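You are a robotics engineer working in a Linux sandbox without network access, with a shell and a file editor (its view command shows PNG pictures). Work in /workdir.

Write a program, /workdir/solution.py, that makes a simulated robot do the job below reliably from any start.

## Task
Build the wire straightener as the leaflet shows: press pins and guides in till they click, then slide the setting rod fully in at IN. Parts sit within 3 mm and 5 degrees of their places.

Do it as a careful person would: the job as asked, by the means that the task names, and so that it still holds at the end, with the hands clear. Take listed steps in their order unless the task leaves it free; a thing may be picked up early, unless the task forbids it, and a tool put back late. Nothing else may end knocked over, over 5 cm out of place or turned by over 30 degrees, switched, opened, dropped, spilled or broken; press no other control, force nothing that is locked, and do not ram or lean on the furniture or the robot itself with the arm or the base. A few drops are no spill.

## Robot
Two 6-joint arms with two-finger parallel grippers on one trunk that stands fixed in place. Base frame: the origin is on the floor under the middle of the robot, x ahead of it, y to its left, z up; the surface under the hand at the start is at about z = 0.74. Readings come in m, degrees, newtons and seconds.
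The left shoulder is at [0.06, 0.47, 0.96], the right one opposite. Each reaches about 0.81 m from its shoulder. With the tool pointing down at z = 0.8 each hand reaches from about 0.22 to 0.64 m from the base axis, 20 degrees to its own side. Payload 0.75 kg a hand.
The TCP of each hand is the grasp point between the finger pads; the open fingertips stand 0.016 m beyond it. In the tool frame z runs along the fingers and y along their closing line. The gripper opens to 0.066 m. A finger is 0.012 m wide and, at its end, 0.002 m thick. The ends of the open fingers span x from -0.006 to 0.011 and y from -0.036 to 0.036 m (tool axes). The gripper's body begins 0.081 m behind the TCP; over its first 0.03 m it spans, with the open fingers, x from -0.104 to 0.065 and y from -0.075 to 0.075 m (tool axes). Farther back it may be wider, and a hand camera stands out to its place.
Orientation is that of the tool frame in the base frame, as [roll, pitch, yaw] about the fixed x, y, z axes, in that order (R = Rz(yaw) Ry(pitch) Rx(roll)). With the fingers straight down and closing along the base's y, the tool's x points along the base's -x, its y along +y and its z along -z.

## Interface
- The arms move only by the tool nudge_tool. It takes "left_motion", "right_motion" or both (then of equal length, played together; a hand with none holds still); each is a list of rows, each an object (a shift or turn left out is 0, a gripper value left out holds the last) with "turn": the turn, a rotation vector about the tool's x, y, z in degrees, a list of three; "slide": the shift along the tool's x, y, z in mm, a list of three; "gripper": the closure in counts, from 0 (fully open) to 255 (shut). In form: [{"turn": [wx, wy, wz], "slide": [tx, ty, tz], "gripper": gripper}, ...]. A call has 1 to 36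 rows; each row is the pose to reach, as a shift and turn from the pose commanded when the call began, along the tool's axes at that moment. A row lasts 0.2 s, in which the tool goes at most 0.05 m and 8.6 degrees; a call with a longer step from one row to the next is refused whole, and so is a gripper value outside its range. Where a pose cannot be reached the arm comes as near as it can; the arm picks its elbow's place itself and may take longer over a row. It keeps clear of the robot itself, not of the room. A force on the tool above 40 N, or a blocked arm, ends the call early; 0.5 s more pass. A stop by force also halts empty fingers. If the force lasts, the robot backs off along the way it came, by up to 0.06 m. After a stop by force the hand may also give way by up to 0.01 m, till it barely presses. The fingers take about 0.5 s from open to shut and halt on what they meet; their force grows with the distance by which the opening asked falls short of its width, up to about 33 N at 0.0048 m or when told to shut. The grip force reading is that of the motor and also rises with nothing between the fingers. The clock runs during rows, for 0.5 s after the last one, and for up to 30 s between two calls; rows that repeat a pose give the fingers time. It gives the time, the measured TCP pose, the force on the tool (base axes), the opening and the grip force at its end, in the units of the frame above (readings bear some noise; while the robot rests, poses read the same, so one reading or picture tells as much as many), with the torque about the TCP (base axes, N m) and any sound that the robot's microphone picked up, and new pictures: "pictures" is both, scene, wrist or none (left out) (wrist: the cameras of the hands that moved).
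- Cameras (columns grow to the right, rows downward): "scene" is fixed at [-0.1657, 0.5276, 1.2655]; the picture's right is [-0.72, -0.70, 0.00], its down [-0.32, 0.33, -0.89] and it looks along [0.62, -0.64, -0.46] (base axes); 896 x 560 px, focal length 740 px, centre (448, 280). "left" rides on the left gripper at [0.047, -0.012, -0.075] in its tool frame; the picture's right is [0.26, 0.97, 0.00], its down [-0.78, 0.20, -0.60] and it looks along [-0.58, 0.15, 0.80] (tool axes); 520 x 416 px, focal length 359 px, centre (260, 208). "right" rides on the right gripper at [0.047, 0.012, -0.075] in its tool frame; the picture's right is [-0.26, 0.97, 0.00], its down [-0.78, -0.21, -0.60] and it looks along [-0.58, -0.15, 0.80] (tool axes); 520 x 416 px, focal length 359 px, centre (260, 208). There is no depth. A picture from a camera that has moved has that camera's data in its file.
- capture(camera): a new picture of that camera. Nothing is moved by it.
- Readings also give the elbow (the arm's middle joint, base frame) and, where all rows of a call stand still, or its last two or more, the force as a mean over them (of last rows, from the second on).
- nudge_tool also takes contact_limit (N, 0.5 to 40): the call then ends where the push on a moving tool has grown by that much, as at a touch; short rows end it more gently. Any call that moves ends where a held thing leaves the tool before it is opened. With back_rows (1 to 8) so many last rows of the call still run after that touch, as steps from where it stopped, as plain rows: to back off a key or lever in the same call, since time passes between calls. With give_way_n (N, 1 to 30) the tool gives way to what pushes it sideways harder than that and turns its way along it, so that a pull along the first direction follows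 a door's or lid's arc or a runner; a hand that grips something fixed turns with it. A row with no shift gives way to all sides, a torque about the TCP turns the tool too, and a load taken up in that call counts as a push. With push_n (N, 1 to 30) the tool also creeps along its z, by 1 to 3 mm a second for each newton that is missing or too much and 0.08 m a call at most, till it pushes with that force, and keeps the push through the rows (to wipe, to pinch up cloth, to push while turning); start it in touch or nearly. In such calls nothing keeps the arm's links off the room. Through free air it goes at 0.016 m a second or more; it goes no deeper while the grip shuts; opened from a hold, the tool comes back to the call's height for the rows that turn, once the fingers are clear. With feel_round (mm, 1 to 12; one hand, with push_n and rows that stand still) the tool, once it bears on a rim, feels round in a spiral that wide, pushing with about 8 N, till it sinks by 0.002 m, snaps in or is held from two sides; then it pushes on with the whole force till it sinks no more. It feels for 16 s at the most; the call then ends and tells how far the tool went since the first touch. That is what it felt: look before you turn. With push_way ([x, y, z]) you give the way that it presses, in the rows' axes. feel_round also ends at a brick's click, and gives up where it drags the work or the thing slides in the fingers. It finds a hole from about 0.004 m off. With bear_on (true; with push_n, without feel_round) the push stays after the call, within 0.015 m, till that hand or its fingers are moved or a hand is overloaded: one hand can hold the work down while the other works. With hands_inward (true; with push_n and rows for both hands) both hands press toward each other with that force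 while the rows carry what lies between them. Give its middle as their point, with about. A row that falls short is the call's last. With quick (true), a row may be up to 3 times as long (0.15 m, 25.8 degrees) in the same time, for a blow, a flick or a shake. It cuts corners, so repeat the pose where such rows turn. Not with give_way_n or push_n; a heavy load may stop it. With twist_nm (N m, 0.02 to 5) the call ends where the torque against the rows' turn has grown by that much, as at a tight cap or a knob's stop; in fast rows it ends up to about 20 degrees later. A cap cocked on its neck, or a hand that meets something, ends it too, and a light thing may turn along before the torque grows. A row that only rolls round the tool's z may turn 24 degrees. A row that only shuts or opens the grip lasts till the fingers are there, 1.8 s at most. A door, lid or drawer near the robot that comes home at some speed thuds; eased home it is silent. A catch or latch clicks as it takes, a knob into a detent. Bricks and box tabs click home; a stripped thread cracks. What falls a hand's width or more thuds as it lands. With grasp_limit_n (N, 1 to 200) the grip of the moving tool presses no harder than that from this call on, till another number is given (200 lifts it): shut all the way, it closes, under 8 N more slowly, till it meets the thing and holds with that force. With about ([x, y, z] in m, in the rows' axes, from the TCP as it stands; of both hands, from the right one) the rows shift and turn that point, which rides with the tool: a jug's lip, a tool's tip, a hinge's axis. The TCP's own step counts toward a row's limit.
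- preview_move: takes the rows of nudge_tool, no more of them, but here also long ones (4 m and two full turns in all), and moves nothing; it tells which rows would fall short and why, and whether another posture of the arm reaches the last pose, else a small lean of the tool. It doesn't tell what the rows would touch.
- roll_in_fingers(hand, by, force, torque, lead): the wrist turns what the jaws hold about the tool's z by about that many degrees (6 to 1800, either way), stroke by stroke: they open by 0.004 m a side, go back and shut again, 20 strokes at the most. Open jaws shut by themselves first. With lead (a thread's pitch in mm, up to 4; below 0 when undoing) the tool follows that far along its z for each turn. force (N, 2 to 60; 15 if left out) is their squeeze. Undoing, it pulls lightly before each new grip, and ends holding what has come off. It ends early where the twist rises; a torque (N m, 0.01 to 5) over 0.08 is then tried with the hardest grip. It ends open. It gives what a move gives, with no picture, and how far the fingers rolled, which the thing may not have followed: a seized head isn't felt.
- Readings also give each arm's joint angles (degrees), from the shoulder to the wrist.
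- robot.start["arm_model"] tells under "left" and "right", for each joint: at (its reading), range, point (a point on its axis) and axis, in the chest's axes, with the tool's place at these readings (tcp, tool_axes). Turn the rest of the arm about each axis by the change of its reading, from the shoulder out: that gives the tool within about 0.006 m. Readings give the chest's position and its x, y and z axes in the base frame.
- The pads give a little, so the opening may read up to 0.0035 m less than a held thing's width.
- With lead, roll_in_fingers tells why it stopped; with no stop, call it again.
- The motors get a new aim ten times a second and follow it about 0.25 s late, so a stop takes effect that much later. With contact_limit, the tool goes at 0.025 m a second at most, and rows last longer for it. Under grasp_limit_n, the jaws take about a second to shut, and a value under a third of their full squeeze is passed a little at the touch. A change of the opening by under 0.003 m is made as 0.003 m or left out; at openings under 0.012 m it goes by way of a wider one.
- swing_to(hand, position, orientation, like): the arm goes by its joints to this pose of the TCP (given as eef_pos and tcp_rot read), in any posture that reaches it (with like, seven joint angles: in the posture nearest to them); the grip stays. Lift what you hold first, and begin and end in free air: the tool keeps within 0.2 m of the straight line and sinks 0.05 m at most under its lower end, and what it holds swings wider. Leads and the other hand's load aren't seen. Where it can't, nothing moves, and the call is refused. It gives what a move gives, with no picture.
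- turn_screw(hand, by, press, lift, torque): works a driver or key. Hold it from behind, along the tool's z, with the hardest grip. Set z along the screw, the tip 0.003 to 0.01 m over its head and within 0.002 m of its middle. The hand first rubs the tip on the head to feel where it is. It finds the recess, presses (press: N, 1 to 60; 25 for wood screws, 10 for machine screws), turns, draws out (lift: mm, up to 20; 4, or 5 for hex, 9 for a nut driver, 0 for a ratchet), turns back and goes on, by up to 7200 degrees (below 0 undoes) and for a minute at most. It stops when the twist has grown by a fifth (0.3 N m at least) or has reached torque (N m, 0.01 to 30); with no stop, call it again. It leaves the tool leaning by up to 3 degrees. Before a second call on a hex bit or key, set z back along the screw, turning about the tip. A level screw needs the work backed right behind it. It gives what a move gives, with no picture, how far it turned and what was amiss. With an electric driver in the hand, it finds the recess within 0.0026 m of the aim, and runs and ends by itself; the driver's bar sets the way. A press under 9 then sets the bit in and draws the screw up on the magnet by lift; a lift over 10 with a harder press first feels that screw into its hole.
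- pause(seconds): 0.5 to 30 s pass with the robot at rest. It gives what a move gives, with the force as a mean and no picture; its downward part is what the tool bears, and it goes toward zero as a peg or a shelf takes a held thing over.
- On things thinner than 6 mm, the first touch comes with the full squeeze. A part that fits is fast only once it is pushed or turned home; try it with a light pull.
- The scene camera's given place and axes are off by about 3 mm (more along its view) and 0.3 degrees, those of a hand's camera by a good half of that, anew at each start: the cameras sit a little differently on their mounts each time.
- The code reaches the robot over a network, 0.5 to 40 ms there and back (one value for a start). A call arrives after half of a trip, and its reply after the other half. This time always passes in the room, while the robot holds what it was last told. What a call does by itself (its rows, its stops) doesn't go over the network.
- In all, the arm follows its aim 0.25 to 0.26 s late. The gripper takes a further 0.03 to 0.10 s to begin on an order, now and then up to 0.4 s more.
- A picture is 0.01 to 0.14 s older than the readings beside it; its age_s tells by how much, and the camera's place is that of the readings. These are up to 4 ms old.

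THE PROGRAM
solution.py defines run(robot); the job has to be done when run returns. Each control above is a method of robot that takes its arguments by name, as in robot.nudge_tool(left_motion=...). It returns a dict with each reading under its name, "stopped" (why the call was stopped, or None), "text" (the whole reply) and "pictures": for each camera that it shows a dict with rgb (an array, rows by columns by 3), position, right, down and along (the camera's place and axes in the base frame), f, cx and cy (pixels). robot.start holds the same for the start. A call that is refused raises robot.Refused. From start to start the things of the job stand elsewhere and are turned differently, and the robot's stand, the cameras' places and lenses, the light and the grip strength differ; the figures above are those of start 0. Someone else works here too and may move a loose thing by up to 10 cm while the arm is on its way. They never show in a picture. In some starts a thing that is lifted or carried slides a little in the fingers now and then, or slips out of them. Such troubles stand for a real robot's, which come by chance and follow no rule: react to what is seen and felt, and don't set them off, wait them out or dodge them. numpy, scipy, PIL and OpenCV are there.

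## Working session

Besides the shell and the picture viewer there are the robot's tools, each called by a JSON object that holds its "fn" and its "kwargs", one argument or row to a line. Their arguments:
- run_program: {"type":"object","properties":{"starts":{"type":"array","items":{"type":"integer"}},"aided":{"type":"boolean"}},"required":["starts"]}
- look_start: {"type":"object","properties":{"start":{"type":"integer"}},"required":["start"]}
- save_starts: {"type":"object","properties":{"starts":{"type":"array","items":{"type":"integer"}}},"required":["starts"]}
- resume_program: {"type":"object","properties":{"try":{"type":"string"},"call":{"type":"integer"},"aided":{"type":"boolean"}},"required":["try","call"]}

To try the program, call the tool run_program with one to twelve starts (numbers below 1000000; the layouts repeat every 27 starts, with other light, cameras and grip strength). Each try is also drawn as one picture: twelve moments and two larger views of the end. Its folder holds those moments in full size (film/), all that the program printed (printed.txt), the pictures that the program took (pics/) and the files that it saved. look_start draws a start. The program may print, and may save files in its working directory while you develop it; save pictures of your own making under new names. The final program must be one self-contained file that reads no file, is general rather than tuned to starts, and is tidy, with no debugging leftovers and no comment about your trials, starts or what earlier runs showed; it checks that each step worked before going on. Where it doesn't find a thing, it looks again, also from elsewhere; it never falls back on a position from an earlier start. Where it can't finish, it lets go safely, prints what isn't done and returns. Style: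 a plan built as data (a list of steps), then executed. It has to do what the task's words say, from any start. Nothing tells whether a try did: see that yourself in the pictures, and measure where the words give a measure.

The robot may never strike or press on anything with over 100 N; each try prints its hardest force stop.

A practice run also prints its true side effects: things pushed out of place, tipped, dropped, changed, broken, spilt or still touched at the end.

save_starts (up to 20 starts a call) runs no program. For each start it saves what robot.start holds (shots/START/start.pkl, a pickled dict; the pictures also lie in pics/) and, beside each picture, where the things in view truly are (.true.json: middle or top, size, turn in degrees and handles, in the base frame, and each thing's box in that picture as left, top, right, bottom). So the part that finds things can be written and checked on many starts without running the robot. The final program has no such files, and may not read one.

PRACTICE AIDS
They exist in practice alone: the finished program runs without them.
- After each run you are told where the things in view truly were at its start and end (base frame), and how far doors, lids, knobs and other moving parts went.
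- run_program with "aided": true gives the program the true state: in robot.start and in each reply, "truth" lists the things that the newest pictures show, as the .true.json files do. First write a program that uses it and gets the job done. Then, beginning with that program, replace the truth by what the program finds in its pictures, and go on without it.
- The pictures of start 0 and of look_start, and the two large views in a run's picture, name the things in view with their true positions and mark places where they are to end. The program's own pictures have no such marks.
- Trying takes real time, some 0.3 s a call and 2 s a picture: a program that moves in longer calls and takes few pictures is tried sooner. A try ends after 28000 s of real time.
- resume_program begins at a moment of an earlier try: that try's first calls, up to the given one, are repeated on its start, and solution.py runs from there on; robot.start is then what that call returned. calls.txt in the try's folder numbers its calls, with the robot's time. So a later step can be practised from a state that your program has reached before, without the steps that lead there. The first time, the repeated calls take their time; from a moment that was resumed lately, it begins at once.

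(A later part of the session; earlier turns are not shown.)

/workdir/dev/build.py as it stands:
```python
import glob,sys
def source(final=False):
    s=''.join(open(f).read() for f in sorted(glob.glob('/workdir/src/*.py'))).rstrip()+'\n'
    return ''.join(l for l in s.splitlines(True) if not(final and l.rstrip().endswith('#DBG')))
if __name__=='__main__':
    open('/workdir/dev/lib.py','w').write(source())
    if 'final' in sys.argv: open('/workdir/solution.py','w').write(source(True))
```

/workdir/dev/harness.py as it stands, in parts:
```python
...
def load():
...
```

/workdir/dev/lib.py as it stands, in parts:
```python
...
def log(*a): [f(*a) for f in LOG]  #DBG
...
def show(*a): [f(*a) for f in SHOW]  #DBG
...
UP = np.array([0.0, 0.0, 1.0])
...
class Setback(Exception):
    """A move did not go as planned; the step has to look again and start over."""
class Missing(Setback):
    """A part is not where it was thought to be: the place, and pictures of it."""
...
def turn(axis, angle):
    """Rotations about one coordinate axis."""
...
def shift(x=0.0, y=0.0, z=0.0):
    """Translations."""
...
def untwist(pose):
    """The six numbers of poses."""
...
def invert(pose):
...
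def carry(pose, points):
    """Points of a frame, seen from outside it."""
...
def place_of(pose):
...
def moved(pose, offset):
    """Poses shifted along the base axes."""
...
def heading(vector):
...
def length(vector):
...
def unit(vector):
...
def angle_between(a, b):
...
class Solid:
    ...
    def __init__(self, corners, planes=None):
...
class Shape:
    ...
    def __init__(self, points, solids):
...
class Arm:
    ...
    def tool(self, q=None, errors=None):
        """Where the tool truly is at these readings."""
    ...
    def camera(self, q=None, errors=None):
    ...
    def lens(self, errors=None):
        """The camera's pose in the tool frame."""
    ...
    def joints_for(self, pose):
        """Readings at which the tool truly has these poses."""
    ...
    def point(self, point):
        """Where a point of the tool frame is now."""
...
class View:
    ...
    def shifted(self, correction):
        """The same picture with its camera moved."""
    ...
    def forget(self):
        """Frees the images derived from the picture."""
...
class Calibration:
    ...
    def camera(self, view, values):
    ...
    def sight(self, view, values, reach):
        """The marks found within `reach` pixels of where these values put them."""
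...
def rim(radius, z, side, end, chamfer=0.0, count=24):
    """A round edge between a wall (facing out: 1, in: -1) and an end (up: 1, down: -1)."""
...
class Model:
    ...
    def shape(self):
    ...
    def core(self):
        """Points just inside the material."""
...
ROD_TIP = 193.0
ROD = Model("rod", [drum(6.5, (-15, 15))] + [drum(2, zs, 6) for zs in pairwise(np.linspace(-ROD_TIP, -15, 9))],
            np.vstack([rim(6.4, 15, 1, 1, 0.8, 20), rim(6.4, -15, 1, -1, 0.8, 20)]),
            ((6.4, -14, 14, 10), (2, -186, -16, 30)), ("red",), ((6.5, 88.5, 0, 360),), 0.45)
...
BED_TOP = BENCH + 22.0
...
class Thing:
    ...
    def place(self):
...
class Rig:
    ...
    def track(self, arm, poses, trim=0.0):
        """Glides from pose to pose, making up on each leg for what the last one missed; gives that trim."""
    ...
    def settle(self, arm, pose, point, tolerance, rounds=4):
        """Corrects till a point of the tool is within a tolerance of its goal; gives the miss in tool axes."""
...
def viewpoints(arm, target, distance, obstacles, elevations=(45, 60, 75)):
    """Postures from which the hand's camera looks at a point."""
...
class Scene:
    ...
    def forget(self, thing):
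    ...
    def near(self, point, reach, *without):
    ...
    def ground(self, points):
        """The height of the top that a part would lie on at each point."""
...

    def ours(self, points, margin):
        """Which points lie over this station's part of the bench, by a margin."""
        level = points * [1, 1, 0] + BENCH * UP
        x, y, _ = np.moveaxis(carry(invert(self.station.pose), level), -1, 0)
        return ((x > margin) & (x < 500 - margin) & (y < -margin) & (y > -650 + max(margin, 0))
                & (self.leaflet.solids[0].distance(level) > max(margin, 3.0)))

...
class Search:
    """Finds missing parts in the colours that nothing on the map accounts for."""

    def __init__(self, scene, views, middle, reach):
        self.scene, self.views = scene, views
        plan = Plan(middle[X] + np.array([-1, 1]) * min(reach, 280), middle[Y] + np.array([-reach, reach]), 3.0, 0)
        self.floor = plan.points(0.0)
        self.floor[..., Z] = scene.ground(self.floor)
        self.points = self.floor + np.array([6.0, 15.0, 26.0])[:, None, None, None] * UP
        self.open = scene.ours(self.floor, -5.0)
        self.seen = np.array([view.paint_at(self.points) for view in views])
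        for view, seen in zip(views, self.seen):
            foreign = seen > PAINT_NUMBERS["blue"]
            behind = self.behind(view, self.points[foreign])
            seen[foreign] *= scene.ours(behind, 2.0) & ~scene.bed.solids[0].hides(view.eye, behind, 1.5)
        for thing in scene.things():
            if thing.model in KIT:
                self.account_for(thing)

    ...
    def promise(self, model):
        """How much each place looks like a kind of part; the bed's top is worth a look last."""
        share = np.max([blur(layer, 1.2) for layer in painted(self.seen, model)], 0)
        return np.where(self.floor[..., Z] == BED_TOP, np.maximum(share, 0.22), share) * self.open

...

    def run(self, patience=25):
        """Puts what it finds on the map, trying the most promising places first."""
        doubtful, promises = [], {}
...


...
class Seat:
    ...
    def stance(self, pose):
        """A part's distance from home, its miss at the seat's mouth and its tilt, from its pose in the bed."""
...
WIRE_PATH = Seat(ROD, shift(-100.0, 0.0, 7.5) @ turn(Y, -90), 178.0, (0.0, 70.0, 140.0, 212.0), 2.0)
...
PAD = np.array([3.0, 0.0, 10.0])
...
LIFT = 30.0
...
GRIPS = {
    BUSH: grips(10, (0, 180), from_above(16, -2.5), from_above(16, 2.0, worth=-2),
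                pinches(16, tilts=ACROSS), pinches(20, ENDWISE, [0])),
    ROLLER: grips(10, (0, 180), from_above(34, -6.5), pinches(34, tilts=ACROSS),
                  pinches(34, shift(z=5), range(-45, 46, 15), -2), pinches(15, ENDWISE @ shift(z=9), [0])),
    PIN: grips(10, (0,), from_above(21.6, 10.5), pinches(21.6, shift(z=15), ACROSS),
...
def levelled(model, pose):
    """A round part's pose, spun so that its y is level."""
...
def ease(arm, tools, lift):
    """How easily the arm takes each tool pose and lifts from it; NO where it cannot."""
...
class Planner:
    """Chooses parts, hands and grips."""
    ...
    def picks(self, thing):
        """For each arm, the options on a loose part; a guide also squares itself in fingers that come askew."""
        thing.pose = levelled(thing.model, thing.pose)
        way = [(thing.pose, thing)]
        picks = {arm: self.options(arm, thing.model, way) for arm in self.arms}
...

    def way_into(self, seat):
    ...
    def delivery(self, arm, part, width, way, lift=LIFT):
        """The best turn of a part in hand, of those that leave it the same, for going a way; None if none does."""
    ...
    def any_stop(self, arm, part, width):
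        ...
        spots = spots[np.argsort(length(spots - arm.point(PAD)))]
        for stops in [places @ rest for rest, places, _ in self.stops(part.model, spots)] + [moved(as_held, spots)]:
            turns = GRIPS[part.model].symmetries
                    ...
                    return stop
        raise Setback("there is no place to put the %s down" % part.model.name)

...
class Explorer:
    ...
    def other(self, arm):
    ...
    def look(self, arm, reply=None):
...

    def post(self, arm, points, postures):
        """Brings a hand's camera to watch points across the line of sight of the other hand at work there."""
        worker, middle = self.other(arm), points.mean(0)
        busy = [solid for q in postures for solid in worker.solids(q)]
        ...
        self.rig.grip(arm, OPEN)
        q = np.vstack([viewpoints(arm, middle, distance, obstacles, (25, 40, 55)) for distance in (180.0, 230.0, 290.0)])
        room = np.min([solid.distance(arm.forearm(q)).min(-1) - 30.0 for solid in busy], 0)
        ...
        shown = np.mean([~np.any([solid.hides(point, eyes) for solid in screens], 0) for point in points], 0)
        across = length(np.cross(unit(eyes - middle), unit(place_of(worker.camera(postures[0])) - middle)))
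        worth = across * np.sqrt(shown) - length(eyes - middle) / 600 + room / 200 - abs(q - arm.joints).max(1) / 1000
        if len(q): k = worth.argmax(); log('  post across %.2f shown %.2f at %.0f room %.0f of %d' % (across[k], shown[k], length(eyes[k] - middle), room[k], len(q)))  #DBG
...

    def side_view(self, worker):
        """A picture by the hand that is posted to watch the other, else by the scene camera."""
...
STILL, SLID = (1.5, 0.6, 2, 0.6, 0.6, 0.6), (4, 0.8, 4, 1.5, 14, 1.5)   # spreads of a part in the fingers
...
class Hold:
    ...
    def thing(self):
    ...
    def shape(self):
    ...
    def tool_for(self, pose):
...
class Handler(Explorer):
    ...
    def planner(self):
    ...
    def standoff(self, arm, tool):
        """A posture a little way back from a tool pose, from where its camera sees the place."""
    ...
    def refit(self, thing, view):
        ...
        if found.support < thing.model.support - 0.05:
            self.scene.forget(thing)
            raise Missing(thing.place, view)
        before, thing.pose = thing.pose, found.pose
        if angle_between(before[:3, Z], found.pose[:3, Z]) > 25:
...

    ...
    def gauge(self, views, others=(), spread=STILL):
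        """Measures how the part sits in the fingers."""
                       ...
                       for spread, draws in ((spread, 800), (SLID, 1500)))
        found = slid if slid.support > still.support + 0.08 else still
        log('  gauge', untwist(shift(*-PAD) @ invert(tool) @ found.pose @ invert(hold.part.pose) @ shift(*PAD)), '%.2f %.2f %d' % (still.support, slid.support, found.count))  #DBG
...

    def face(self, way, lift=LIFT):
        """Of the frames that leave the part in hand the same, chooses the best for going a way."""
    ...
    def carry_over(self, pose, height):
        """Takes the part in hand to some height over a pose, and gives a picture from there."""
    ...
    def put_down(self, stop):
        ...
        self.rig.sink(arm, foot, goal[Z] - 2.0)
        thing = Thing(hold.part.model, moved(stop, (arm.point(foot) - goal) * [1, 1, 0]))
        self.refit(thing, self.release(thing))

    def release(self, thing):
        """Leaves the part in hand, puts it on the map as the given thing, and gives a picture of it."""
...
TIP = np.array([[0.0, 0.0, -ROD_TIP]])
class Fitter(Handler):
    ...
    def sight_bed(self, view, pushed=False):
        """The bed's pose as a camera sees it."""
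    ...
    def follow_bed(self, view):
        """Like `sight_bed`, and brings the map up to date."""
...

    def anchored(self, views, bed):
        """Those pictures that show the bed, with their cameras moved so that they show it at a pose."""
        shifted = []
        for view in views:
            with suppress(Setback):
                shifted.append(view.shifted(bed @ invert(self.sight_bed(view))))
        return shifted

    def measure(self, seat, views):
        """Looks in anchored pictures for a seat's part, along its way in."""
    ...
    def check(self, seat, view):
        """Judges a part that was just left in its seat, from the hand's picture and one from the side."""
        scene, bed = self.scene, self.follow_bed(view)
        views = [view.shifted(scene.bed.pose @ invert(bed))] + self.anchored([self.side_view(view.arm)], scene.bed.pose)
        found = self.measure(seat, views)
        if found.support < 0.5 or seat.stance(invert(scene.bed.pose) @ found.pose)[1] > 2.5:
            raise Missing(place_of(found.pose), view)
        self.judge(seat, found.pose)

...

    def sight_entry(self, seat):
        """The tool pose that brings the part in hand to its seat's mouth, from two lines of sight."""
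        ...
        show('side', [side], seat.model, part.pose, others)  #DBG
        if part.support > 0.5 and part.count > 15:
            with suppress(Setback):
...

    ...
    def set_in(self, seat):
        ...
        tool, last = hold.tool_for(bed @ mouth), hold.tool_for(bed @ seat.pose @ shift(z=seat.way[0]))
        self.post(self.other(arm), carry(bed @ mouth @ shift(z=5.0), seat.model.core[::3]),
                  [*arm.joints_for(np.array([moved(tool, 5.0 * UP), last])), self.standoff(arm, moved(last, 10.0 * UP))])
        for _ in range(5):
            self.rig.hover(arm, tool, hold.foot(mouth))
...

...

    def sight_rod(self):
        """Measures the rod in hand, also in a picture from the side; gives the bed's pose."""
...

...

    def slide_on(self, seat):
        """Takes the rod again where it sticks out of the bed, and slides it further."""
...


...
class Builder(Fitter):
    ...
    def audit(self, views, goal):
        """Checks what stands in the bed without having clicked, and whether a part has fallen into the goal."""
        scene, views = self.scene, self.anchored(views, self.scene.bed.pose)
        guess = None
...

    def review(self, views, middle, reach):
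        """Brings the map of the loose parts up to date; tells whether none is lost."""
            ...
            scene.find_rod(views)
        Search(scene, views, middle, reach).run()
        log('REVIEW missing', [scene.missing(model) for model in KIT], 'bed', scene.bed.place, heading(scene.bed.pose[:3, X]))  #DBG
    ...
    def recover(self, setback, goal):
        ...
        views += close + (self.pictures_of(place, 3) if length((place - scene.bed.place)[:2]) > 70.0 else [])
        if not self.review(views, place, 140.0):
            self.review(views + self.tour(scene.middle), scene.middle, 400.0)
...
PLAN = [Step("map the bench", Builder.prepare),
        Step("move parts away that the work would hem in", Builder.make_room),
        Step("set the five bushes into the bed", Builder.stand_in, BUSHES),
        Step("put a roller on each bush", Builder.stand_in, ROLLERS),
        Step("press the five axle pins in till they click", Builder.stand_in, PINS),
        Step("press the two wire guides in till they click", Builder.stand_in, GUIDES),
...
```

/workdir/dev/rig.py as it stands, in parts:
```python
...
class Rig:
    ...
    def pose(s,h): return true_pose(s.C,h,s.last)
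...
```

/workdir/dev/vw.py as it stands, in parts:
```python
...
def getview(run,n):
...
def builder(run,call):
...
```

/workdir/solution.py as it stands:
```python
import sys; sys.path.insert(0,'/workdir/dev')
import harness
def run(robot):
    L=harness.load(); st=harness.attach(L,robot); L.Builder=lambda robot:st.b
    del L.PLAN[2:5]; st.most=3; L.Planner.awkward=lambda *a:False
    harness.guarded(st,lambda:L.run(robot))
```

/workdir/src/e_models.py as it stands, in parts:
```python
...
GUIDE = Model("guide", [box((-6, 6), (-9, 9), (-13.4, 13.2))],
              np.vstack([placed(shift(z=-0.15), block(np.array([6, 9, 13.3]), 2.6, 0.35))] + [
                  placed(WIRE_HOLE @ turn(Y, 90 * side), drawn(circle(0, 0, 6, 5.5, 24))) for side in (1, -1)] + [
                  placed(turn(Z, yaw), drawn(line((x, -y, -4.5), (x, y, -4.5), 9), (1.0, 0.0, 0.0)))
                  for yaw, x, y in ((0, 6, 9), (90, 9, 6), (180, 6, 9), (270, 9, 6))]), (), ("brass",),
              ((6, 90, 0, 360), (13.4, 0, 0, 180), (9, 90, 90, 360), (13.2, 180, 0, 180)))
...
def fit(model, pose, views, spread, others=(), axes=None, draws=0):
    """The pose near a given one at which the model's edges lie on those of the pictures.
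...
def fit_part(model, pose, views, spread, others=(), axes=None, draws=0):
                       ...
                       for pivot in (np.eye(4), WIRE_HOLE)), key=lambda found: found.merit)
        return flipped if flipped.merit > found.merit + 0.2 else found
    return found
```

```bash
cd /workdir; export OMP_NUM_THREADS=1 OPENBLAS_NUM_THREADS=1; sed -i 's/flipped.merit > found.merit + 0.2/flipped.merit > found.merit + 0.5/' src/e_models.py; python dev/build.py; cat > dev/gs.py <<'E'
from vw import *
for r in sorted(glob.glob('/workdir/runs/018*')):
    run=r.split('/')[-1]; b=builder(run,10**6); rel=None
    for f in sorted(glob.glob(r+'/ov/*.pkl')):
        d=pickle.load(open(f,'rb'))
        if d[5]['model']!='guide': continue
        n=int(f[-8:-4]); v=getview(run,n)
        if d[0]=='refit': rel=None; lay=v.d['pose']
        if d[0]=='gauge':
            arm=b.arms[v.d['hand']=='right']; tool=arm.tool(v.joints)
            if rel is None: rel=invert(tool)@v.d['pose']; print(run,'new')
            P=tool@rel
            st,sl=(fit(GUIDE,P,[v],sp,(),tool,dr) for sp,dr in((STILL,800),(SLID,1500)))
            u=lambda x:untwist(shift(*-PAD)@invert(tool)@x.pose@invert(rel)@shift(*PAD))
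            print(n,'still %.2f %d'%(st.support,st.count),u(st),'slid %.2f %d'%(sl.support,sl.count),u(sl))
E
cd dev; python gs.py 2>&1 | sed -E 's/\[ +/[/g; s/  +/ /g' | tail -70
```

```text
2 still 0.75 59 [-0.5 -0.16 1.17 -0.4 0.38 -0.14] slid 0.68 65 [-1.1 -0.46 2.04 1. -4.44 0.67]
3 still 0.80 59 [-0.14 -0.06 0.51 0.16 -0.19 -0.01] slid 0.80 59 [0.04 -0.02 0.1 0.48 -1.22 0.07]
5 still 0.85 59 [-0.04 0.01 0.31 -0.23 -0.11 0.08] slid 0.85 59 [0.24 0.06 -0.29 -0.14 -1.29 0.11]
9 still 0.78 59 [-0.84 -0.33 1.65 0.32 -0.53 0.06] slid 0.80 66 [0.42 0.14 -1. 1.47 -6.19 -0.21]
13 still 0.83 59 [0.14 0.04 -0.03 -0.09 -0.15 0.24] slid 0.84 59 [0.34 0.08 -0.49 -0.1 -1.25 0.4 ]
17 still 0.83 59 [0.72 0.12 -1.05 0.14 0.41 0.27] slid 0.73 66 [0.33 0.04 -1.05 2.58 -7.54 0.55]
018_start13 new
27 still 0.64 66 [-0.36 -0.06 0.59 -0.36 0.04 0.11] slid 0.64 69 [-1.64 -0.49 2.63 1. -5.38 0.15]
28 still 0.60 67 [-0.41 -0.39 1.33 -0.12 0.1 0.25] slid 0.67 68 [-1.03 -0.41 0.53 -0.65 -9.33 0.67]
018_start13 new
31 still 0.70 59 [-0.51 0.17 1.39 0.18 0.02 -0. ] slid 0.73 66 [-0.74 0.19 1.95 0.4 1.49 0.29]
32 still 0.64 59 [0.53 -0.12 -0.64 0.08 -0.01 0.13] slid 0.68 59 [-0.38 0.03 2.46 0.07 19.91 0.23]
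34 still 0.69 60 [0.49 -0.2 -0.65 0.05 -0.06 0.17] slid 0.72 59 [-0.78 0.04 2.76 0.53 9.65 0.4 ]
018_start2 new
2 still 0.77 59 [-0.15 0.01 0.08 -0.33 0.17 -0.04] slid 0.77 66 [-0.37 -0.29 1.38 0.84 -8.18 -0.2 ]
3 still 0.75 59 [0.83 0.03 -0.69 -0.13 -0.13 0.27] slid 0.72 66 [1.69 0.24 -2.83 0.44 -11.59 -0.58]
5 still 0.79 59 [0.75 0. -0.48 0.37 0.08 -0.24] slid 0.82 59 [0.63 0.02 -0.32 0.89 1.2 -0.4 ]
9 still 0.81 59 [0.79 0.01 -0.48 0.12 0.34 -0.14] slid 0.81 66 [-0.03 -0.12 0.51 1.24 -5.82 -0.41]
13 still 0.79 59 [0.73 0.02 -0.39 0.16 0.09 -0.04] slid 0.82 59 [0.84 0.1 -0.79 0.82 -0.4 -0.29]
17 still 0.74 59 [-0.17 -0.09 1.09 0.15 -0.27 -0.24] slid 0.78 59 [0.58 0.09 -0.46 0.05 -4.78 -0.58]
21 still 0.75 59 [0.6 -0.01 -0.17 0.14 -0.16 0.06] slid 0.79 66 [0.12 -0.04 0.25 1.15 -5.99 -0.24]
25 still 0.77 59 [0.79 0.04 -0.5 0.03 0.29 -0.11] slid 0.82 59 [0.16 -0. 0.14 0.48 -6.92 -0.97]
29 still 0.77 59 [0.69 0.02 -0.6 0.28 -0.13 -0.37] slid 0.80 66 [1.15 0.1 -1.57 0.82 -5.73 -0.36]
33 still 0.74 59 [0.81 0.33 -0.82 0.16 0.48 -0.21] slid 0.76 59 [0.47 0.31 -0.66 1.42 -6.22 -0.24]
018_start2 new
43 still 0.67 75 [0.12 -0.3 -0.12 -0.26 -0.44 -0.13] slid 0.56 81 [-1.14 -0.69 1.75 -0.22 -3.14 -0.03]
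44 still 0.70 75 [0.7 -0.19 -1.22 -0.56 0.26 0.01] slid 0.59 31 [3.25 0.19 4.63 -0.53 -19.68 0.52]
018_start2 new
47 still 0.98 30 [0.02 0.07 -0.29 -0.05 -0.16 0.17] slid 0.98 30 [0.2 0.07 -0.83 0.01 -1.82 0.28]
48 still 0.62 30 [-0.34 0.08 1.04 0.19 -0.17 0.08] slid 0.81 35 [1.1 0.34 -2.91 1.24 -8.59 0.69]
50 still 0.80 30 [0.03 0.26 0.32 0.2 0. -0.06] slid 0.67 36 [2.42 0.79 -5.28 -0.04 -10.89 -0.68]
018_start25 new
2 still 0.74 74 [0.5 0.11 -0.78 0.53 -0.45 -0. ] slid 0.70 75 [0.47 0.25 -0.69 0.4 -1.03 0.04]
3 still 0.75 74 [0.58 0.26 -1.12 0.06 -0.34 -0.19] slid 0.74 76 [0.72 0.33 -1.34 -0.6 -0.59 -0.45]
018_start25 new
6 still 0.90 11 [-0.35 -0.01 0.61 0.04 -0.03 -0.04] slid 0.96 11 [0.19 -0.03 -1.1 -0.11 -6.79 0.6 ]
7 still 0.92 10 [-1.5 -0.05 1.93 -0.03 -0.03 -0.03] slid 1.00 9 [-1.17 -0. 0.99 0.05 -3.44 -0.11]
9 still 0.92 10 [-1.38 -0.16 1.7 -0.05 -0.03 -0.04] slid 0.99 8 [-1.18 -0. 1.01 0.06 -3.53 -0.13]
018_start25 new
19 still 0.72 69 [-0.48 -0.25 1. -0.14 -0.35 0.21] slid 0.74 69 [-0.69 -0.3 1.28 -0.4 -1.72 0.13]
20 still 0.81 69 [-0.5 -0.19 0.94 -0.27 0.13 -0.02] slid 0.81 69 [-0.54 -0.17 1. -0.78 0.22 -0.56]
018_start25 new
23 still 0.75 69 [-0.15 -0.1 -0.22 -0.35 0.14 0.89] slid 0.77 69 [0. -0.07 -0.46 -0.36 0.84 1.36]
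24 still 0.78 69 [0.15 0.09 -0.62 -0.29 -0.1 0.59] slid 0.79 69 [0.21 0.03 -0.82 -0.92 0.81 1.06]
018_start25 new
27 still 0.80 69 [-0.19 -0.16 0.24 -0.05 -0.06 0.69] slid 0.81 69 [-0.64 -0.37 1.1 1.35 -2.44 -0.12]
28 still 0.82 69 [-0.16 -0.08 0.16 -0.12 -0.02 0.34] slid 0.82 69 [-0.13 -0.06 0.22 0.03 -0.92 0.15]
018_start25 new
31 still 0.75 70 [-0.23 -0.2 0.11 -0.63 0.15 0.8 ] slid 0.73 70 [-0.24 -0.22 0.31 -0.49 -0.96 0.63]
32 still 0.78 70 [-0.17 -0.21 0.15 0.11 -0.28 0.14] slid 0.81 70 [0.05 -0.15 -0.34 -0.1 -0.14 1.12]
018_start25 new
35 still 0.69 59 [-0.15 0.07 0.36 -0.15 -0.55 -0.01] slid 0.76 57 [0.43 0.05 -0.21 -0.38 -4.21 0.4 ]
36 still 0.83 59 [1.05 -0.09 -1.35 -0.04 0.1 0.18] slid 0.83 59 [1.29 -0.17 -1.81 0.07 -0.51 0.13]
38 still 0.83 59 [0.29 0.07 -0.07 -0.21 -0.28 0.33] slid 0.85 58 [1.18 -0.17 -1.6 -0.32 -3.44 0.94]
018_start6 new
2 still 0.56 68 [0.09 0.04 -0.46 0.1 0.3 -0.09] slid 0.59 68 [0.24 0.13 -0.51 -1.1 -0.13 -1.84]
3 still 0.53 68 [-0.08 -0.08 -0.21 -0.31 -0.24 0.12] slid 0.76 68 [0.29 -0.27 -0.57 -0.25 -6.04 0.66]
018_start6 new
13 still 0.77 59 [-0.16 0.03 0.23 -0. 0.05 -0.33] slid 0.73 59 [-0.3 0.03 0.58 -0.22 0.41 -0.52]
14 still 0.74 58 [-0.76 -0.09 2.03 -0.13 0.1 0.1 ] slid 0.77 58 [-0.56 -0.03 0.98 -0.27 -6.19 -0.13]
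16 still 0.75 59 [0.12 0.01 0.83 0.27 -0.13 -0.04] slid 0.71 58 [-0.88 -0.15 1.83 0.9 -3.62 -0.03]
19 still 0.75 59 [-0.12 -0.09 1.02 0.16 -0.18 0.23] slid 0.77 59 [0.03 0.12 -0.47 0.53 -7.42 -0.65]
22 still 0.77 59 [-0.19 -0.16 1.3 0.07 0.1 0.23] slid 0.75 59 [-0.23 -0.17 1.21 0.66 1.51 0.49]
018_start6 new
27 still 0.88 33 [0.23 -0.09 -0.19 0.33 -0.18 -0.23] slid 0.93 35 [0.17 -0.16 -0.13 0.49 -0.39 0.1 ]
28 still 0.87 33 [0.07 0.03 0.39 0.11 -0.08 -0.38] slid 0.85 34 [0.14 0.04 0.25 0.18 -0.31 -0.79]
018_start6 new
31 still 0.90 13 [-0.61 0.76 1.33 0.12 -0.09 0.03] slid 0.78 25 [0.24 0.41 -0.43 1.36 -5.05 1.35]
32 still 0.91 10 [-1.21 0.21 1.48 0.01 -0.04 0.12] slid 0.92 10 [-1.26 0.23 1.61 0.13 -0.22 0.33]
34 still 0.99 10 [-1.08 0.06 1.19 -0. -0.04 0.03] slid 0.92 10 [-1.25 0.24 1.61 0.11 -0.31 0.33]
```

```bash
cd /workdir; export OMP_NUM_THREADS=1 OPENBLAS_NUM_THREADS=1; cat > dev/gp.py <<'E'
from vw import *
import time
TH=np.arange(-15,16,3)
for r in sorted(glob.glob('/workdir/runs/018*')):
    run=r.split('/')[-1]; b=builder(run,10**6); rel=None
    for f in sorted(glob.glob(r+'/ov/*.pkl')):
        d=pickle.load(open(f,'rb'))
        if d[5]['model']!='guide': continue
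        n=int(f[-8:-4]); v=getview(run,n)
        if d[0]=='refit': rel=None
        if d[0]=='gauge':
            arm=b.arms[v.d['hand']=='right']; tool=arm.tool(v.joints); g=v
            if rel is None: rel=invert(tool)@v.d['pose']; print(run,'new')
        if d[0]=='side':
            P=tool@rel; t=time.time(); A=[];B=[]
            P=fit(GUIDE,P,[g],STILL,(),tool,800).pose; C=shift(*place_of(P))@tool@shift(*-place_of(tool)@tool[:3,:3]); C[:3,3]=place_of(P)
            Q=fit(GUIDE,P,[v],(1.5,1.5,1.5,.8,.8,.8),(),tool,600).pose
            for th in TH:
                R=C@turn(Y,th)@invert(C)@P
                A.append(fit(GUIDE,R,[g],(1.5,.6,2,.6,.1,.6),(),tool,60).support); B.append(fit(GUIDE,moved(R,place_of(Q)-place_of(P)),[v],(1,1,1,.8,.1,.8),(),tool,60).support)
            A,B=np.array(A),np.array(B); ray=unit(v.eye-place_of(P))@tool[:3,:3]
            print(n,(100*A).astype(int),(100*B).astype(int),TH[np.argmax(A+B)],TH[np.argmax(np.convolve(A+B,[1,2,1],'same'))],ray.round(1),'%.1fs'%(time.time()-t))
E
cd dev; python gp.py 2>&1 | sed -E 's/\[ +/[/g; s/  +/ /g' | tail -70
```

```text
018_start13 new
7 [58 75 78 78 82 85 82 79 76 76 80] [51 55 60 61 68 70 76 81 68 63 56] 6 3 [-1. 0.1 -0.1] 0.7s
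11 [65 63 77 77 78 78 71 78 79 82 80] [50 58 50 64 56 56 65 61 57 51 54] -6 6 [-1. 0. -0.1] 0.4s
15 [54 65 79 77 86 85 82 77 75 75 64] [54 56 62 62 56 71 78 73 70 57 58] 3 3 [-1. 0. -0.] 0.4s
19 [61 76 69 73 77 83 85 81 75 76 79] [51 44 51 55 63 73 63 67 57 57 51] 0 3 [-1. 0. -0.1] 0.4s
018_start13 new
018_start13 new
36 [54 56 60 61 63 67 67 67 66 71 70] [43 47 49 53 59 61 55 51 54 53 51] 0 0 [-1. 0. -0.] 0.4s
018_start2 new
7 [71 74 72 77 79 79 81 76 75 74 73] [52 48 58 48 57 67 56 50 43 43 37] 0 0 [-1. 0.1 -0.1] 0.5s
11 [65 71 73 76 78 81 81 66 66 77 69] [43 48 50 43 57 53 48 44 43 40 39] -3 0 [-1. 0.1 -0.1] 0.6s
15 [66 73 66 75 80 80 79 78 76 72 68] [44 46 53 64 59 61 59 54 52 45 51] 0 0 [-1. 0.1 -0.1] 0.4s
19 [59 68 67 76 76 77 67 75 73 68 70] [60 58 57 56 63 69 70 67 56 53 53] 0 0 [-1. 0.1 0.1] 0.4s
23 [69 72 63 78 78 76 75 69 68 69 68] [44 47 51 61 67 67 63 51 55 48 45] -3 -3 [-1. 0.1 -0.1] 0.4s
27 [65 74 71 76 77 76 78 82 81 80 77] [52 53 52 57 64 69 56 53 54 57 47] 0 0 [-1. 0.1 -0. ] 0.4s
31 [67 77 70 78 77 75 74 74 72 72 76] [46 54 46 52 59 64 64 54 50 51 49] 0 0 [-1. 0.1 -0. ] 0.4s
35 [61 66 69 76 74 74 76 77 77 74 69] [54 50 52 62 69 68 57 55 51 48 44] -3 -3 [-1. 0.1 -0. ] 0.4s
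018_start2 new
018_start2 new
52 [75 75 73 81 82 80 79 80 79 76 75] [54 66 73 76 73 60 58 53 43 47 39] -6 -6 [-0.9 0.5 0.2] 0.6s
018_start25 new
018_start25 new
11 [54 45 58 57 93 93 97 96 94 93 89] [50 38 43 52 61 64 67 61 57 51 44] 3 3 [0.2 -0.9 -0.3] 0.6s
018_start25 new
018_start25 new
018_start25 new
018_start25 new
018_start25 new
40 [59 62 79 80 79 82 81 83 83 81 79] [31 38 36 42 52 61 69 68 53 43 41] 6 3 [-0.6 -0.8 0.1] 0.4s
018_start6 new
018_start6 new
18 [53 64 65 75 77 78 74 72 67 68 73] [49 48 43 47 51 52 58 57 47 45 39] 3 3 [-1. -0.1 -0.1] 0.4s
21 [70 67 73 75 72 75 72 70 74 68 68] [42 40 45 47 43 52 63 58 57 48 40] 3 3 [-1. -0. -0.1] 0.5s
24 [64 67 64 67 75 73 75 78 67 70 70] [54 52 44 43 50 55 53 56 50 46 51] 6 3 [-1. -0.1 -0.1] 0.5s
018_start6 new
018_start6 new
36 [35 33 47 54 75 99 91 91 92 92 88] [43 50 64 64 65 61 53 47 45 43 48] 0 0 [0.4 0.9 -0.2] 0.4s
```

```bash
cd /workdir; export OMP_NUM_THREADS=1 OPENBLAS_NUM_THREADS=1; cat > dev/ed.py <<'E'
def edit(path,*pairs):
    p='/workdir/src/'+path+'.py'; s=open(p).read()
    for old,new in zip(pairs[::2],pairs[1::2]):
        if isinstance(old,tuple):
            assert s.count(old[0])==1,(path,old[0],s.count(old[0]))
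            a=s.index(old[0]); b=s.index(old[1],a+1) if old[1] else len(s); s=s[:a]+new+s[b:]
        else:
            assert s.count(old)==1,(path,old,s.count(old)); s=s.replace(old,new)
    open(p,'w').write(s)
E
cd dev; python - <<'E'
from ed import edit
edit('h_find',
'''    def ours(self, points, margin):''','''    def clearance(self, thing):
        """How far a part is above the top that it would lie on."""
        return carry(thing.pose, thing.model.shape.points)[:, Z].min() - self.ground(thing.place[None])[0]

    def ours(self, points, margin):''',
'''    def __init__(self, scene, views, middle, reach):''','''    def __init__(self, scene, views, middle, reach, hunch=0.0):
        """Searches within `reach` of the middle, which itself has the promise `hunch` whatever its colours."""''',
'''        self.open = scene.ours(self.floor, -5.0)
''','''        self.open = scene.ours(self.floor, -5.0)
        self.hunches = np.maximum(hunch * (length((self.floor - middle)[..., :2]) < 25.0),
                                  0.22 * (self.floor[..., Z] == BED_TOP))
''',
'''        """How much each place looks like a kind of part; the bed's top is worth a look last."""''','''        """How much each place looks like a kind of part."""''',
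'''np.where(self.floor[..., Z] == BED_TOP, np.maximum(share, 0.22), share) * self.open''','''np.maximum(share, self.hunches) * self.open''',
'patience=25','patience=40')
edit('z_run',
'def review(self, views, middle, reach):','def review(self, views, *area):',
'Search(scene, views, middle, reach).run()','Search(scene, views, *area).run()',
'self.review(views, place, 140.0)','self.review(views, place, 140.0, 0.7)')
edit('i_grips',
'''        thing.pose = levelled(thing.model, thing.pose)
''','''        clearance = self.scene.clearance(thing)
        thing.pose = moved(levelled(thing.model, thing.pose), -clearance * (abs(clearance) < 2.5) * UP)
''',
('''        for stops in [places @ rest for rest, places, _ in self.stops''','''        raise Setback("there is no place'''),
'''        lying, turns = [places @ rest for rest, places, _ in self.stops(part.model, spots)], GRIPS[part.model].symmetries
        for drop, stops in product((0.0, 3.0, 6.0), lying + [moved(as_held, spots)]):
            stops = moved(stops, drop * UP)
            for stop in stops[(ease(arm, stops[:, None] @ turns @ invert(part.pose), LIFT) > 1.0).any(-1)][:40]:
                if self.delivery(arm, part, width, [(stop,)]) is not None:
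                    return stop
''')
edit('k_eyes',
('''    def post(self, arm, points, postures):''','''        worker, middle ='''),
'''    def post(self, arm, points, postures, liking):
        """Brings a hand's camera to watch points at which the other hand works in the given postures.

        `liking` rates the directions from which to look, from 0 to 1.
        """
''',
'''viewpoints(arm, middle, distance, obstacles, (25, 40, 55)) for distance in (180.0, 230.0, 290.0)])''',
'''viewpoints(arm, middle, distance, obstacles, (25, 40, 55, 75))
                       for distance in (180.0, 230.0, 290.0)])''',
'''        across = length(np.cross(unit(eyes - middle), unit(place_of(worker.camera(postures[0])) - middle)))
''','''        across = liking(unit(eyes - middle))
''')
edit('m_work',
'''        found = slid if slid.support > still.support + 0.08 else still''','''        found = slid if slid.support > still.support + 0.12 else still''',
'''        thing = Thing(hold.part.model, moved(stop, (arm.point(foot) - goal) * [1, 1, 0]))
''','''        thing = Thing(hold.part.model, moved(stop, (arm.point(foot) - goal) * [1, 1, 0]))
        thing.pose = moved(thing.pose, -self.scene.clearance(thing) * UP)
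''',
'''    def anchored(self, views, bed):
        """Those pictures that show the bed, with their cameras moved so that they show it at a pose."""
''','''    def anchor(self, view):
        """Follows the bed in a picture, and gives that with its camera moved to agree with the map."""
        bed = self.follow_bed(view)
        return view.shifted(self.scene.bed.pose @ invert(bed))

    def anchored(self, views):
        """Those pictures that show the bed, with their cameras moved to agree with the map."""
''',
'view.shifted(bed @ invert(self.sight_bed(view)))','view.shifted(self.scene.bed.pose @ invert(self.sight_bed(view)))',
('''        scene, bed = self.scene, self.follow_bed(view)
''','''            raise Missing(place_of(found.pose), view)'''),
'''        found = self.measure(seat, [self.anchor(view)] + self.anchored([self.side_view(view.arm)]))
        if found.support < 0.5 or seat.stance(invert(self.scene.bed.pose) @ found.pose)[1] > 2.5:
''',
('''    def sight_entry(self, seat):''','''        if part.support > 0.5 and part.count > 15:'''),
'''    def cross_check(self, view, side):
        """Settles with a picture from the side how the part in hand is turned; gives the fit in that picture."""
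        hold, tool = self.hold, self.hold.arm.tool()
        model, pose = hold.part.model, hold.thing.pose
        others = self.scene.near(hold.thing.place, 200.0)
        offset = place_of(fit(model, pose, [side], (1.5, 1.5, 1.5, 0.8, 2, 0.8), others, tool, 600).pose - pose)
        pivot, angles = tool @ shift(*hold.part.place), np.arange(-15.0, 15.1, 3.0)
        fits = [(fit(model, turned, [view], (1.5, 0.6, 2, 0.6, 0.1, 0.6), (), tool, 60),
                 fit(model, moved(turned, offset), [side], (1, 1, 1, 0.8, 0.1, 0.8), others, tool, 60))
                for turned in pivot @ turn(Y, angles) @ invert(pivot) @ pose]
        supports = np.convolve([own.support + seen.support for own, seen in fits], [0.25, 0.5, 0.25], "same")
        own, seen = fits[np.argmax(supports - 0.004 * abs(angles) - 0.02 * (angles != 0))]
        log('  cross', angles[np.argmax(supports - 0.004 * abs(angles) - 0.02 * (angles != 0))], (100 * supports).astype(int), place_of(seen.pose - own.pose), '%.2f %d %.2f %d' % (own.support, own.count, seen.support, seen.count))  #DBG
        show('side', [side], model, seen.pose, others)  #DBG
        if own.support > 0.45:
            hold.part.pose = invert(tool) @ own.pose
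        return seen

    def sight_entry(self, seat):
        """The tool pose that brings the part in hand to its seat's mouth, from two lines of sight."""
        hold, arm = self.hold, self.hold.arm
        view, side = self.look(arm), self.side_view(arm)
        self.gauge([view])
        part, bed = self.cross_check(view, side), self.follow_bed(view)
        sightings = [(view, hold.thing.pose, bed)]
''',
('''        self.post(self.other(arm), carry(bed @ mouth''','''        for _ in range(5):'''),
'''        sight = unit(place_of(tool @ arm.lens() - bed @ mouth))
        self.post(self.other(arm), carry(bed @ mouth @ shift(z=5.0), seat.model.core[::3]),
                  [*arm.joints_for(np.array([moved(tool, 5.0 * UP), last])), self.standoff(arm, moved(last, 10.0 * UP))],
                  lambda rays: length(np.cross(rays, sight)) * (1.0 - 0.3 * (rays[:, Z] > 0.9)))
''',
('''    def sight_rod(self):''','''    def slide_on(self, seat):'''),
'''    def sight_rod(self, *earlier):
        """Measures the rod in hand from the side, and in earlier pictures given in the tool's frame."""
        hold, tool = self.hold, self.hold.arm.tool()
        views = [self.anchor(self.side_view(hold.arm))] + [view.shifted(tool) for view in earlier]
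        self.gauge(views, self.scene.near(self.scene.bed.place, 200.0), (1.5, 1.5, 1.5, 1.2, 1.2, 1.2))
        log('  ROD', np.array(WIRE_PATH.stance(invert(self.scene.bed.pose) @ self.hold.thing.pose)), 'tip', carry(invert(self.scene.bed.pose) @ self.hold.thing.pose, TIP)[0] - [-85, 0, 7.5], 'handle', place_of(invert(self.scene.bed.pose) @ self.hold.thing.pose) - [-100, 0, 7.5], 'bed', self.scene.bed.place[:2], heading(self.scene.bed.pose[:3, X]), self.rig.reply[self.hold.arm.hand + '_ft_force'])  #DBG
        return WIRE_PATH.stance(invert(self.scene.bed.pose) @ hold.thing.pose)

    def rod_tools(self, left):
        """Tool poses that hold the rod on the wire's path at distances from home."""
        return self.hold.tool_for(self.scene.bed.pose @ WIRE_PATH.pose @ shift(z=np.array(left, float)))

    def watch_rod(self, direction):
        """Posts the other hand to look at the rod's way in from about a direction, or from its opposite."""
        arm, path = self.hold.arm, self.scene.bed.pose @ WIRE_PATH.pose
        postures = [arm.joints, *arm.joints_for(self.rod_tools(np.linspace(0, WIRE_PATH.way[-1], 4)))]
        self.post(self.other(arm), carry(path, np.outer([-13, -5, 10, 40, 70], UP)), postures,
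                  lambda rays: 2.0 * abs(rays @ direction))

    def thread(self, seat):
        """Puts the tip of the rod in hand into the first guide, then slides the rod in."""
        hold, arm = self.hold, self.hold.arm
        self.face(self.planner.way_into(seat), seat.lift)
        self.gauge([self.carry_over(self.scene.bed.pose @ seat.pose @ shift(z=seat.way[-1]), 15.0)])
        for _ in range(4):
            self.watch_rod(UP)
            above = self.anchor(self.side_view(arm)).shifted(invert(arm.tool()))
            self.watch_rod(self.scene.bed.pose[:3, Y])
            trim = 0.0
            for ahead in (26, 14, 6):
                self.sight_rod(above)
                trim = self.rig.track(arm, self.rod_tools([seat.depth + ahead]), trim)
            self.sight_rod(above)
            self.rig.settle(arm, self.rod_tools(seat.depth + 6), carry(hold.part.pose, TIP)[0], 1.2)
            trim = self.rig.track(arm, self.rod_tools(seat.depth + np.array([1, -4, -10])), trim)
            left, miss, _ = self.sight_rod(above)
            if left < seat.depth - 6.0 and miss < 2.5:
                hold.seat = seat
                return self.slide(trim)
            self.rig.track(arm, self.rod_tools(seat.depth + np.array([10, 30])))
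        raise Setback("the rod does not go in")

    def slide(self, trim=0.0):
        """Slides the rod in hand home along the wire's path, and lets go."""
        hold, before = self.hold, np.inf
        while 0.5 < (left := self.sight_rod()[0]) < before - 0.5:
            stations = np.linspace(left, max(left - 30.0, 8.0) if left > 12.0 else -2.5, 4)[1:]
            trim, before = self.rig.track(hold.arm, self.rod_tools(stations), trim), left
        self.check(hold.seat, self.release(hold.thing))

''',
'''        self.scene.forget(thing)
        self.slide()''','''        self.scene.forget(thing)
        self.watch_rod(self.scene.bed.pose[:3, Y])
        self.slide()''')
edit('z_run','self.anchored(views, self.scene.bed.pose)','self.anchored(views)')
E
python build.py; cat p1.py
```

```text
from mp import *
import sys
def way_ok(b,arm,goal,opening,load=None):
    if np.isnan(goal).any(): return False
    q0=arm.joints.copy(); ob=b.obstacles(arm); arm.opening=opening; ok=route(arm,goal,ob,load) is not None
    if not ok: pickle.dump((arm.hand,q0,goal,ob,opening,load,arm.errors),open('../dbg/route_%d.pkl'%(time.time()*1000%1e8),'wb'))
    arm.joints=goal.copy(); return ok
posts=[]; lib.LOG.append(lambda *a:posts.append(a[0].split()) if 'post' in a[0] else 0)
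def sim(k):
    b,_=loadmap(k,False,Builder); sc=b.scene; pl=b.planner; out=[]; t0=time.time(); b.done.add(PLAN[0]); n=Counter()
    def do(m,seat):
        arm=m.arm; tool=m.thing.pose@m.approach; o=b.other(arm); s=''
        if abs(o.joints-PARKED).max()>5 and not way_ok(b,o,PARKED,o.opening): s+='!park'
        arm.opening=min(OPEN,m.width+24)
        if not way_ok(b,arm,b.standoff(arm,tool),arm.opening): s+='!to'
        sc.forget(m.thing); b.hold=h=Hold(arm,Thing(m.thing.model,m.held),m.width); arm.opening=m.width; arm.joints=arm.joints_for(moved(tool,LIFT*UP))
        try:
            if m.stop is None: b.face(pl.way_into(seat),seat.lift); g=sc.bed.pose@seat.pose@shift(z=seat.way[-1] if seat is WIRE_PATH else seat.depth); hh=18; end=sc.bed.pose@seat.pose
            else: b.face([(m.stop,)]); g=end=m.stop; hh=LIFT
            if not way_ok(b,arm,arm.joints_for(moved(h.tool_for(g),hh*UP)),m.width,h.shape): s+='!carry'
            if m.stop is None:
                def tr(a,g,**k): a.joints=g.copy(); return 1
                b.travel=tr; b.rig.grip=lambda *a:None; o.opening=OPEN; P=sc.bed.pose@seat.pose; del posts[:]
                if seat is WIRE_PATH: b.post(o,carry(P,np.outer([-13,-5,10,40],UP)),arm.joints_for(h.tool_for(P@shift(z=178.+np.array([6,34,-50,-110,-178])))))
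                else:
                    last=h.tool_for(P@shift(z=seat.way[0])); b.post(o,carry(g@shift(z=5.),seat.model.core[::3]),[*arm.joints_for(np.array([moved(h.tool_for(g),5*UP),last])),b.standoff(arm,moved(last,10*UP))])
                s+='!post' if parked(o) else '' if float(posts[0][2])*float(posts[0][4])>.45 else '[%s %s %s]'%tuple(posts[0][2:7:2])
            arm.opening=m.width+12; arm.joints=b.standoff(arm,moved(h.tool_for(end),10*UP))
        except Setback as e: s+='!face'; end=m.stop if m.stop is not None else sc.bed.pose@seat.pose
        if not parked(o) and not way_ok(b,o,PARKED,OPEN): s+='!unpost'
        b.hold=None; t=Thing(m.thing.model,end)
        out.append('%s%s%s%.0f/%.0f%s'%(t.model.name[:2] if t.model is ROD else t.model.name[0],arm.hand[0].upper(),('' if m.stop is None else '>')+'*'*(pl.least==NO),angle_between(tool[:3,2],-UP),m.worth,s))
        if m.stop is None:
            sc.fitted[seat]=t; sc.seated.add(seat)
            if t.model in(PIN,GUIDE):
                t.pose=moved(end,seat.way[0]*UP)
                try:
                    a,T,_=pl.presser(t); out[-1]+='p%s%.0f'%(a.hand[0],angle_between(T[:3,2],-UP))
                    if a is not arm: way_ok(b,arm,PARKED,arm.opening)
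                    a.opening=36.
                    if not way_ok(b,a,b.standoff(a,T),36.): out[-1]+='!pr'
                except Setback: out[-1]+='!press'
                t.pose=end
        else: sc.loose.append(t)
    while b.pending(PLAN):
        step,goal=b.pending(PLAN)[0]; n[goal]+=1
        try:
            if n[goal]>12: raise Setback('loop')
            if goal is PLAN[1]:
                m=pl.clearing()
                if m: out.append('clear:'); do(m,None)
                else: b.done.add(goal)
                continue
            if goal.model in(GUIDE,ROD):
                pl.least=MAKESHIFT; out.append('(%.1f)'%max(w.max() for w in pl.seatings(goal).values()))
                h=pl.awkward(goal) and pl.haul()
                if h: sc.move_bed(h[1][-1]); out.append('H%s%.0f'%(h[0].arm.hand[0],heading(sc.bed.pose[:3,0]))); continue
            do(pl.plan(goal),goal)
        except Setback as s:
            out.append('!!%s!!'%(s.args[0],)); b.done.add(goal)
            if isinstance(goal,Seat):
                L=[t for t in sc.loose if t.model is goal.model]; L and sc.forget(L[0]); sc.fitted[goal]=Thing(goal.model,sc.bed.pose@goal.pose)
    print(k,'%.0fs'%(time.time()-t0),sum('>' in o for o in out),' '.join(out),flush=True)
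if __name__=='__main__':
    for k in list(map(int,sys.argv[1:])) or maps(): sim(k)
```

```bash
cd /workdir/dev; export OMP_NUM_THREADS=1 OPENBLAS_NUM_THREADS=1; python - <<'E'
s=open('p1.py').read()
s=s.replace("if seat is WIRE_PATH: b.post(o,carry(P,np.outer([-13,-5,10,40],UP)),arm.joints_for(h.tool_for(P@shift(z=178.+np.array([6,34,-50,-110,-178])))))",
"if seat is WIRE_PATH:\n                    b.watch_rod(UP); r1=unit((place_of(invert(P)@o.camera()))[:2]); b.watch_rod(sc.bed.pose[:3,Y]); s+='<%.0f>'%angle_between(r1,place_of(invert(P)@o.camera())[:2])")
s=s.replace("b.standoff(arm,moved(last,10*UP))])","b.standoff(arm,moved(last,10*UP))],lambda r:length(np.cross(r,unit(place_of(h.tool_for(g)@arm.lens()-g)))))")
s=s.replace("if __name__=='__main__':","if __name__=='__main__':\n    if 'rod' in sys.argv: sys.argv.remove('rod'); del PLAN[2:5]; Planner.awkward=lambda *a:False")
open('p1.py','w').write(s)
from ed import edit
edit('e_models',"rim(6.4, -15, 1, -1, 0.8, 20)]),","rim(6.4, -15, 1, -1, 0.8, 20), rim(2, -ROD_TIP, 1, -1, 0.5, 6)]),")
E
python build.py; (timeout 550 python p1.py rod 2 3 6 7 9 11 > o1 2>&1 & timeout 550 python p1.py rod 12 13 14 16 20 25 > o2 2>&1; wait); cat o1 o2
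```

```text
2 10s 1 (10.0) gR30/10pr0 (8.9) gR>0/17 (8.9) gR35/15pl10 (-inf) !!no grip takes a rod to its seat!!
3 6s 1 (7.9) gR>1/18 (7.9) gR50/12pr20 (9.4) !!no grip takes a guide to its seat!! (-inf) !!no grip takes a rod to its seat!!
6 13s 2 (7.7) gR30/17pr20 (9.5) gR>29/18 (9.5) gL15/19pl10 (-inf) bL>*5/12 (-inf) !!no grip takes a rod to its seat!!
7 11s 3 (8.1) gR>0/18 (8.1) gL30/11pl20 (9.9) gR>*45/12 (9.9) gL30/12pl0 (9.3) roL25/19<16>
9 10s 2 (8.8) gR35/8pr10 (8.8) gR>*30/13 (8.8) gL50/14pl10 (-inf) rL>*1/11 (-inf) !!no grip takes a rod to its seat!!
11 10s 3 (7.7) gR>*31/10 (7.7) gL30/17pl30 (9.4) gR>0/18 (9.4) gR55/11pr10 (-inf) bL>*5/12 (-inf) !!no grip takes a rod to its seat!!
12 12s 4 clear: rL>*46/9 (7.7) gR30/17pr20 (9.4) gR>1/17 (9.4) gL35/11pl10 (-inf) bL>*0/10 (-inf) bL>*5/12 (-inf) !!no grip takes a rod to its seat!!
13 7s 2 (9.8) gR35/11pr0 (9.5) gR>0/16 (9.5) gL35/11pl0 (9.1) roL18/19<61>
14 6s 1 (8.1) gR30/10pr20 (8.4) gR>0/16 (8.4) gL40/11pl20 (-inf) !!no grip takes a rod to its seat!!
16 7s 4 (8.9) gR>*15/11 (8.9) gR>45/18 (8.9) gR25/19pr20 (9.5) gR>31/12 (9.5) gL35/10pl10 (-inf) bL>*30/9 (-inf) !!no grip takes a rod to its seat!!
20 10s 2 (9.9) gR30/11pr0 (8.9) gR>0/15 (8.9) gR35/12pr10 (-inf) bL>*10/12 (-inf) !!no grip takes a rod to its seat!!
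25 6s 3 (7.9) gR>16/17 (7.9) gR55/15pr30 (9.4) gR>2/17 (9.4) gL40/11pl10 (9.1) roL18/19<34>
```

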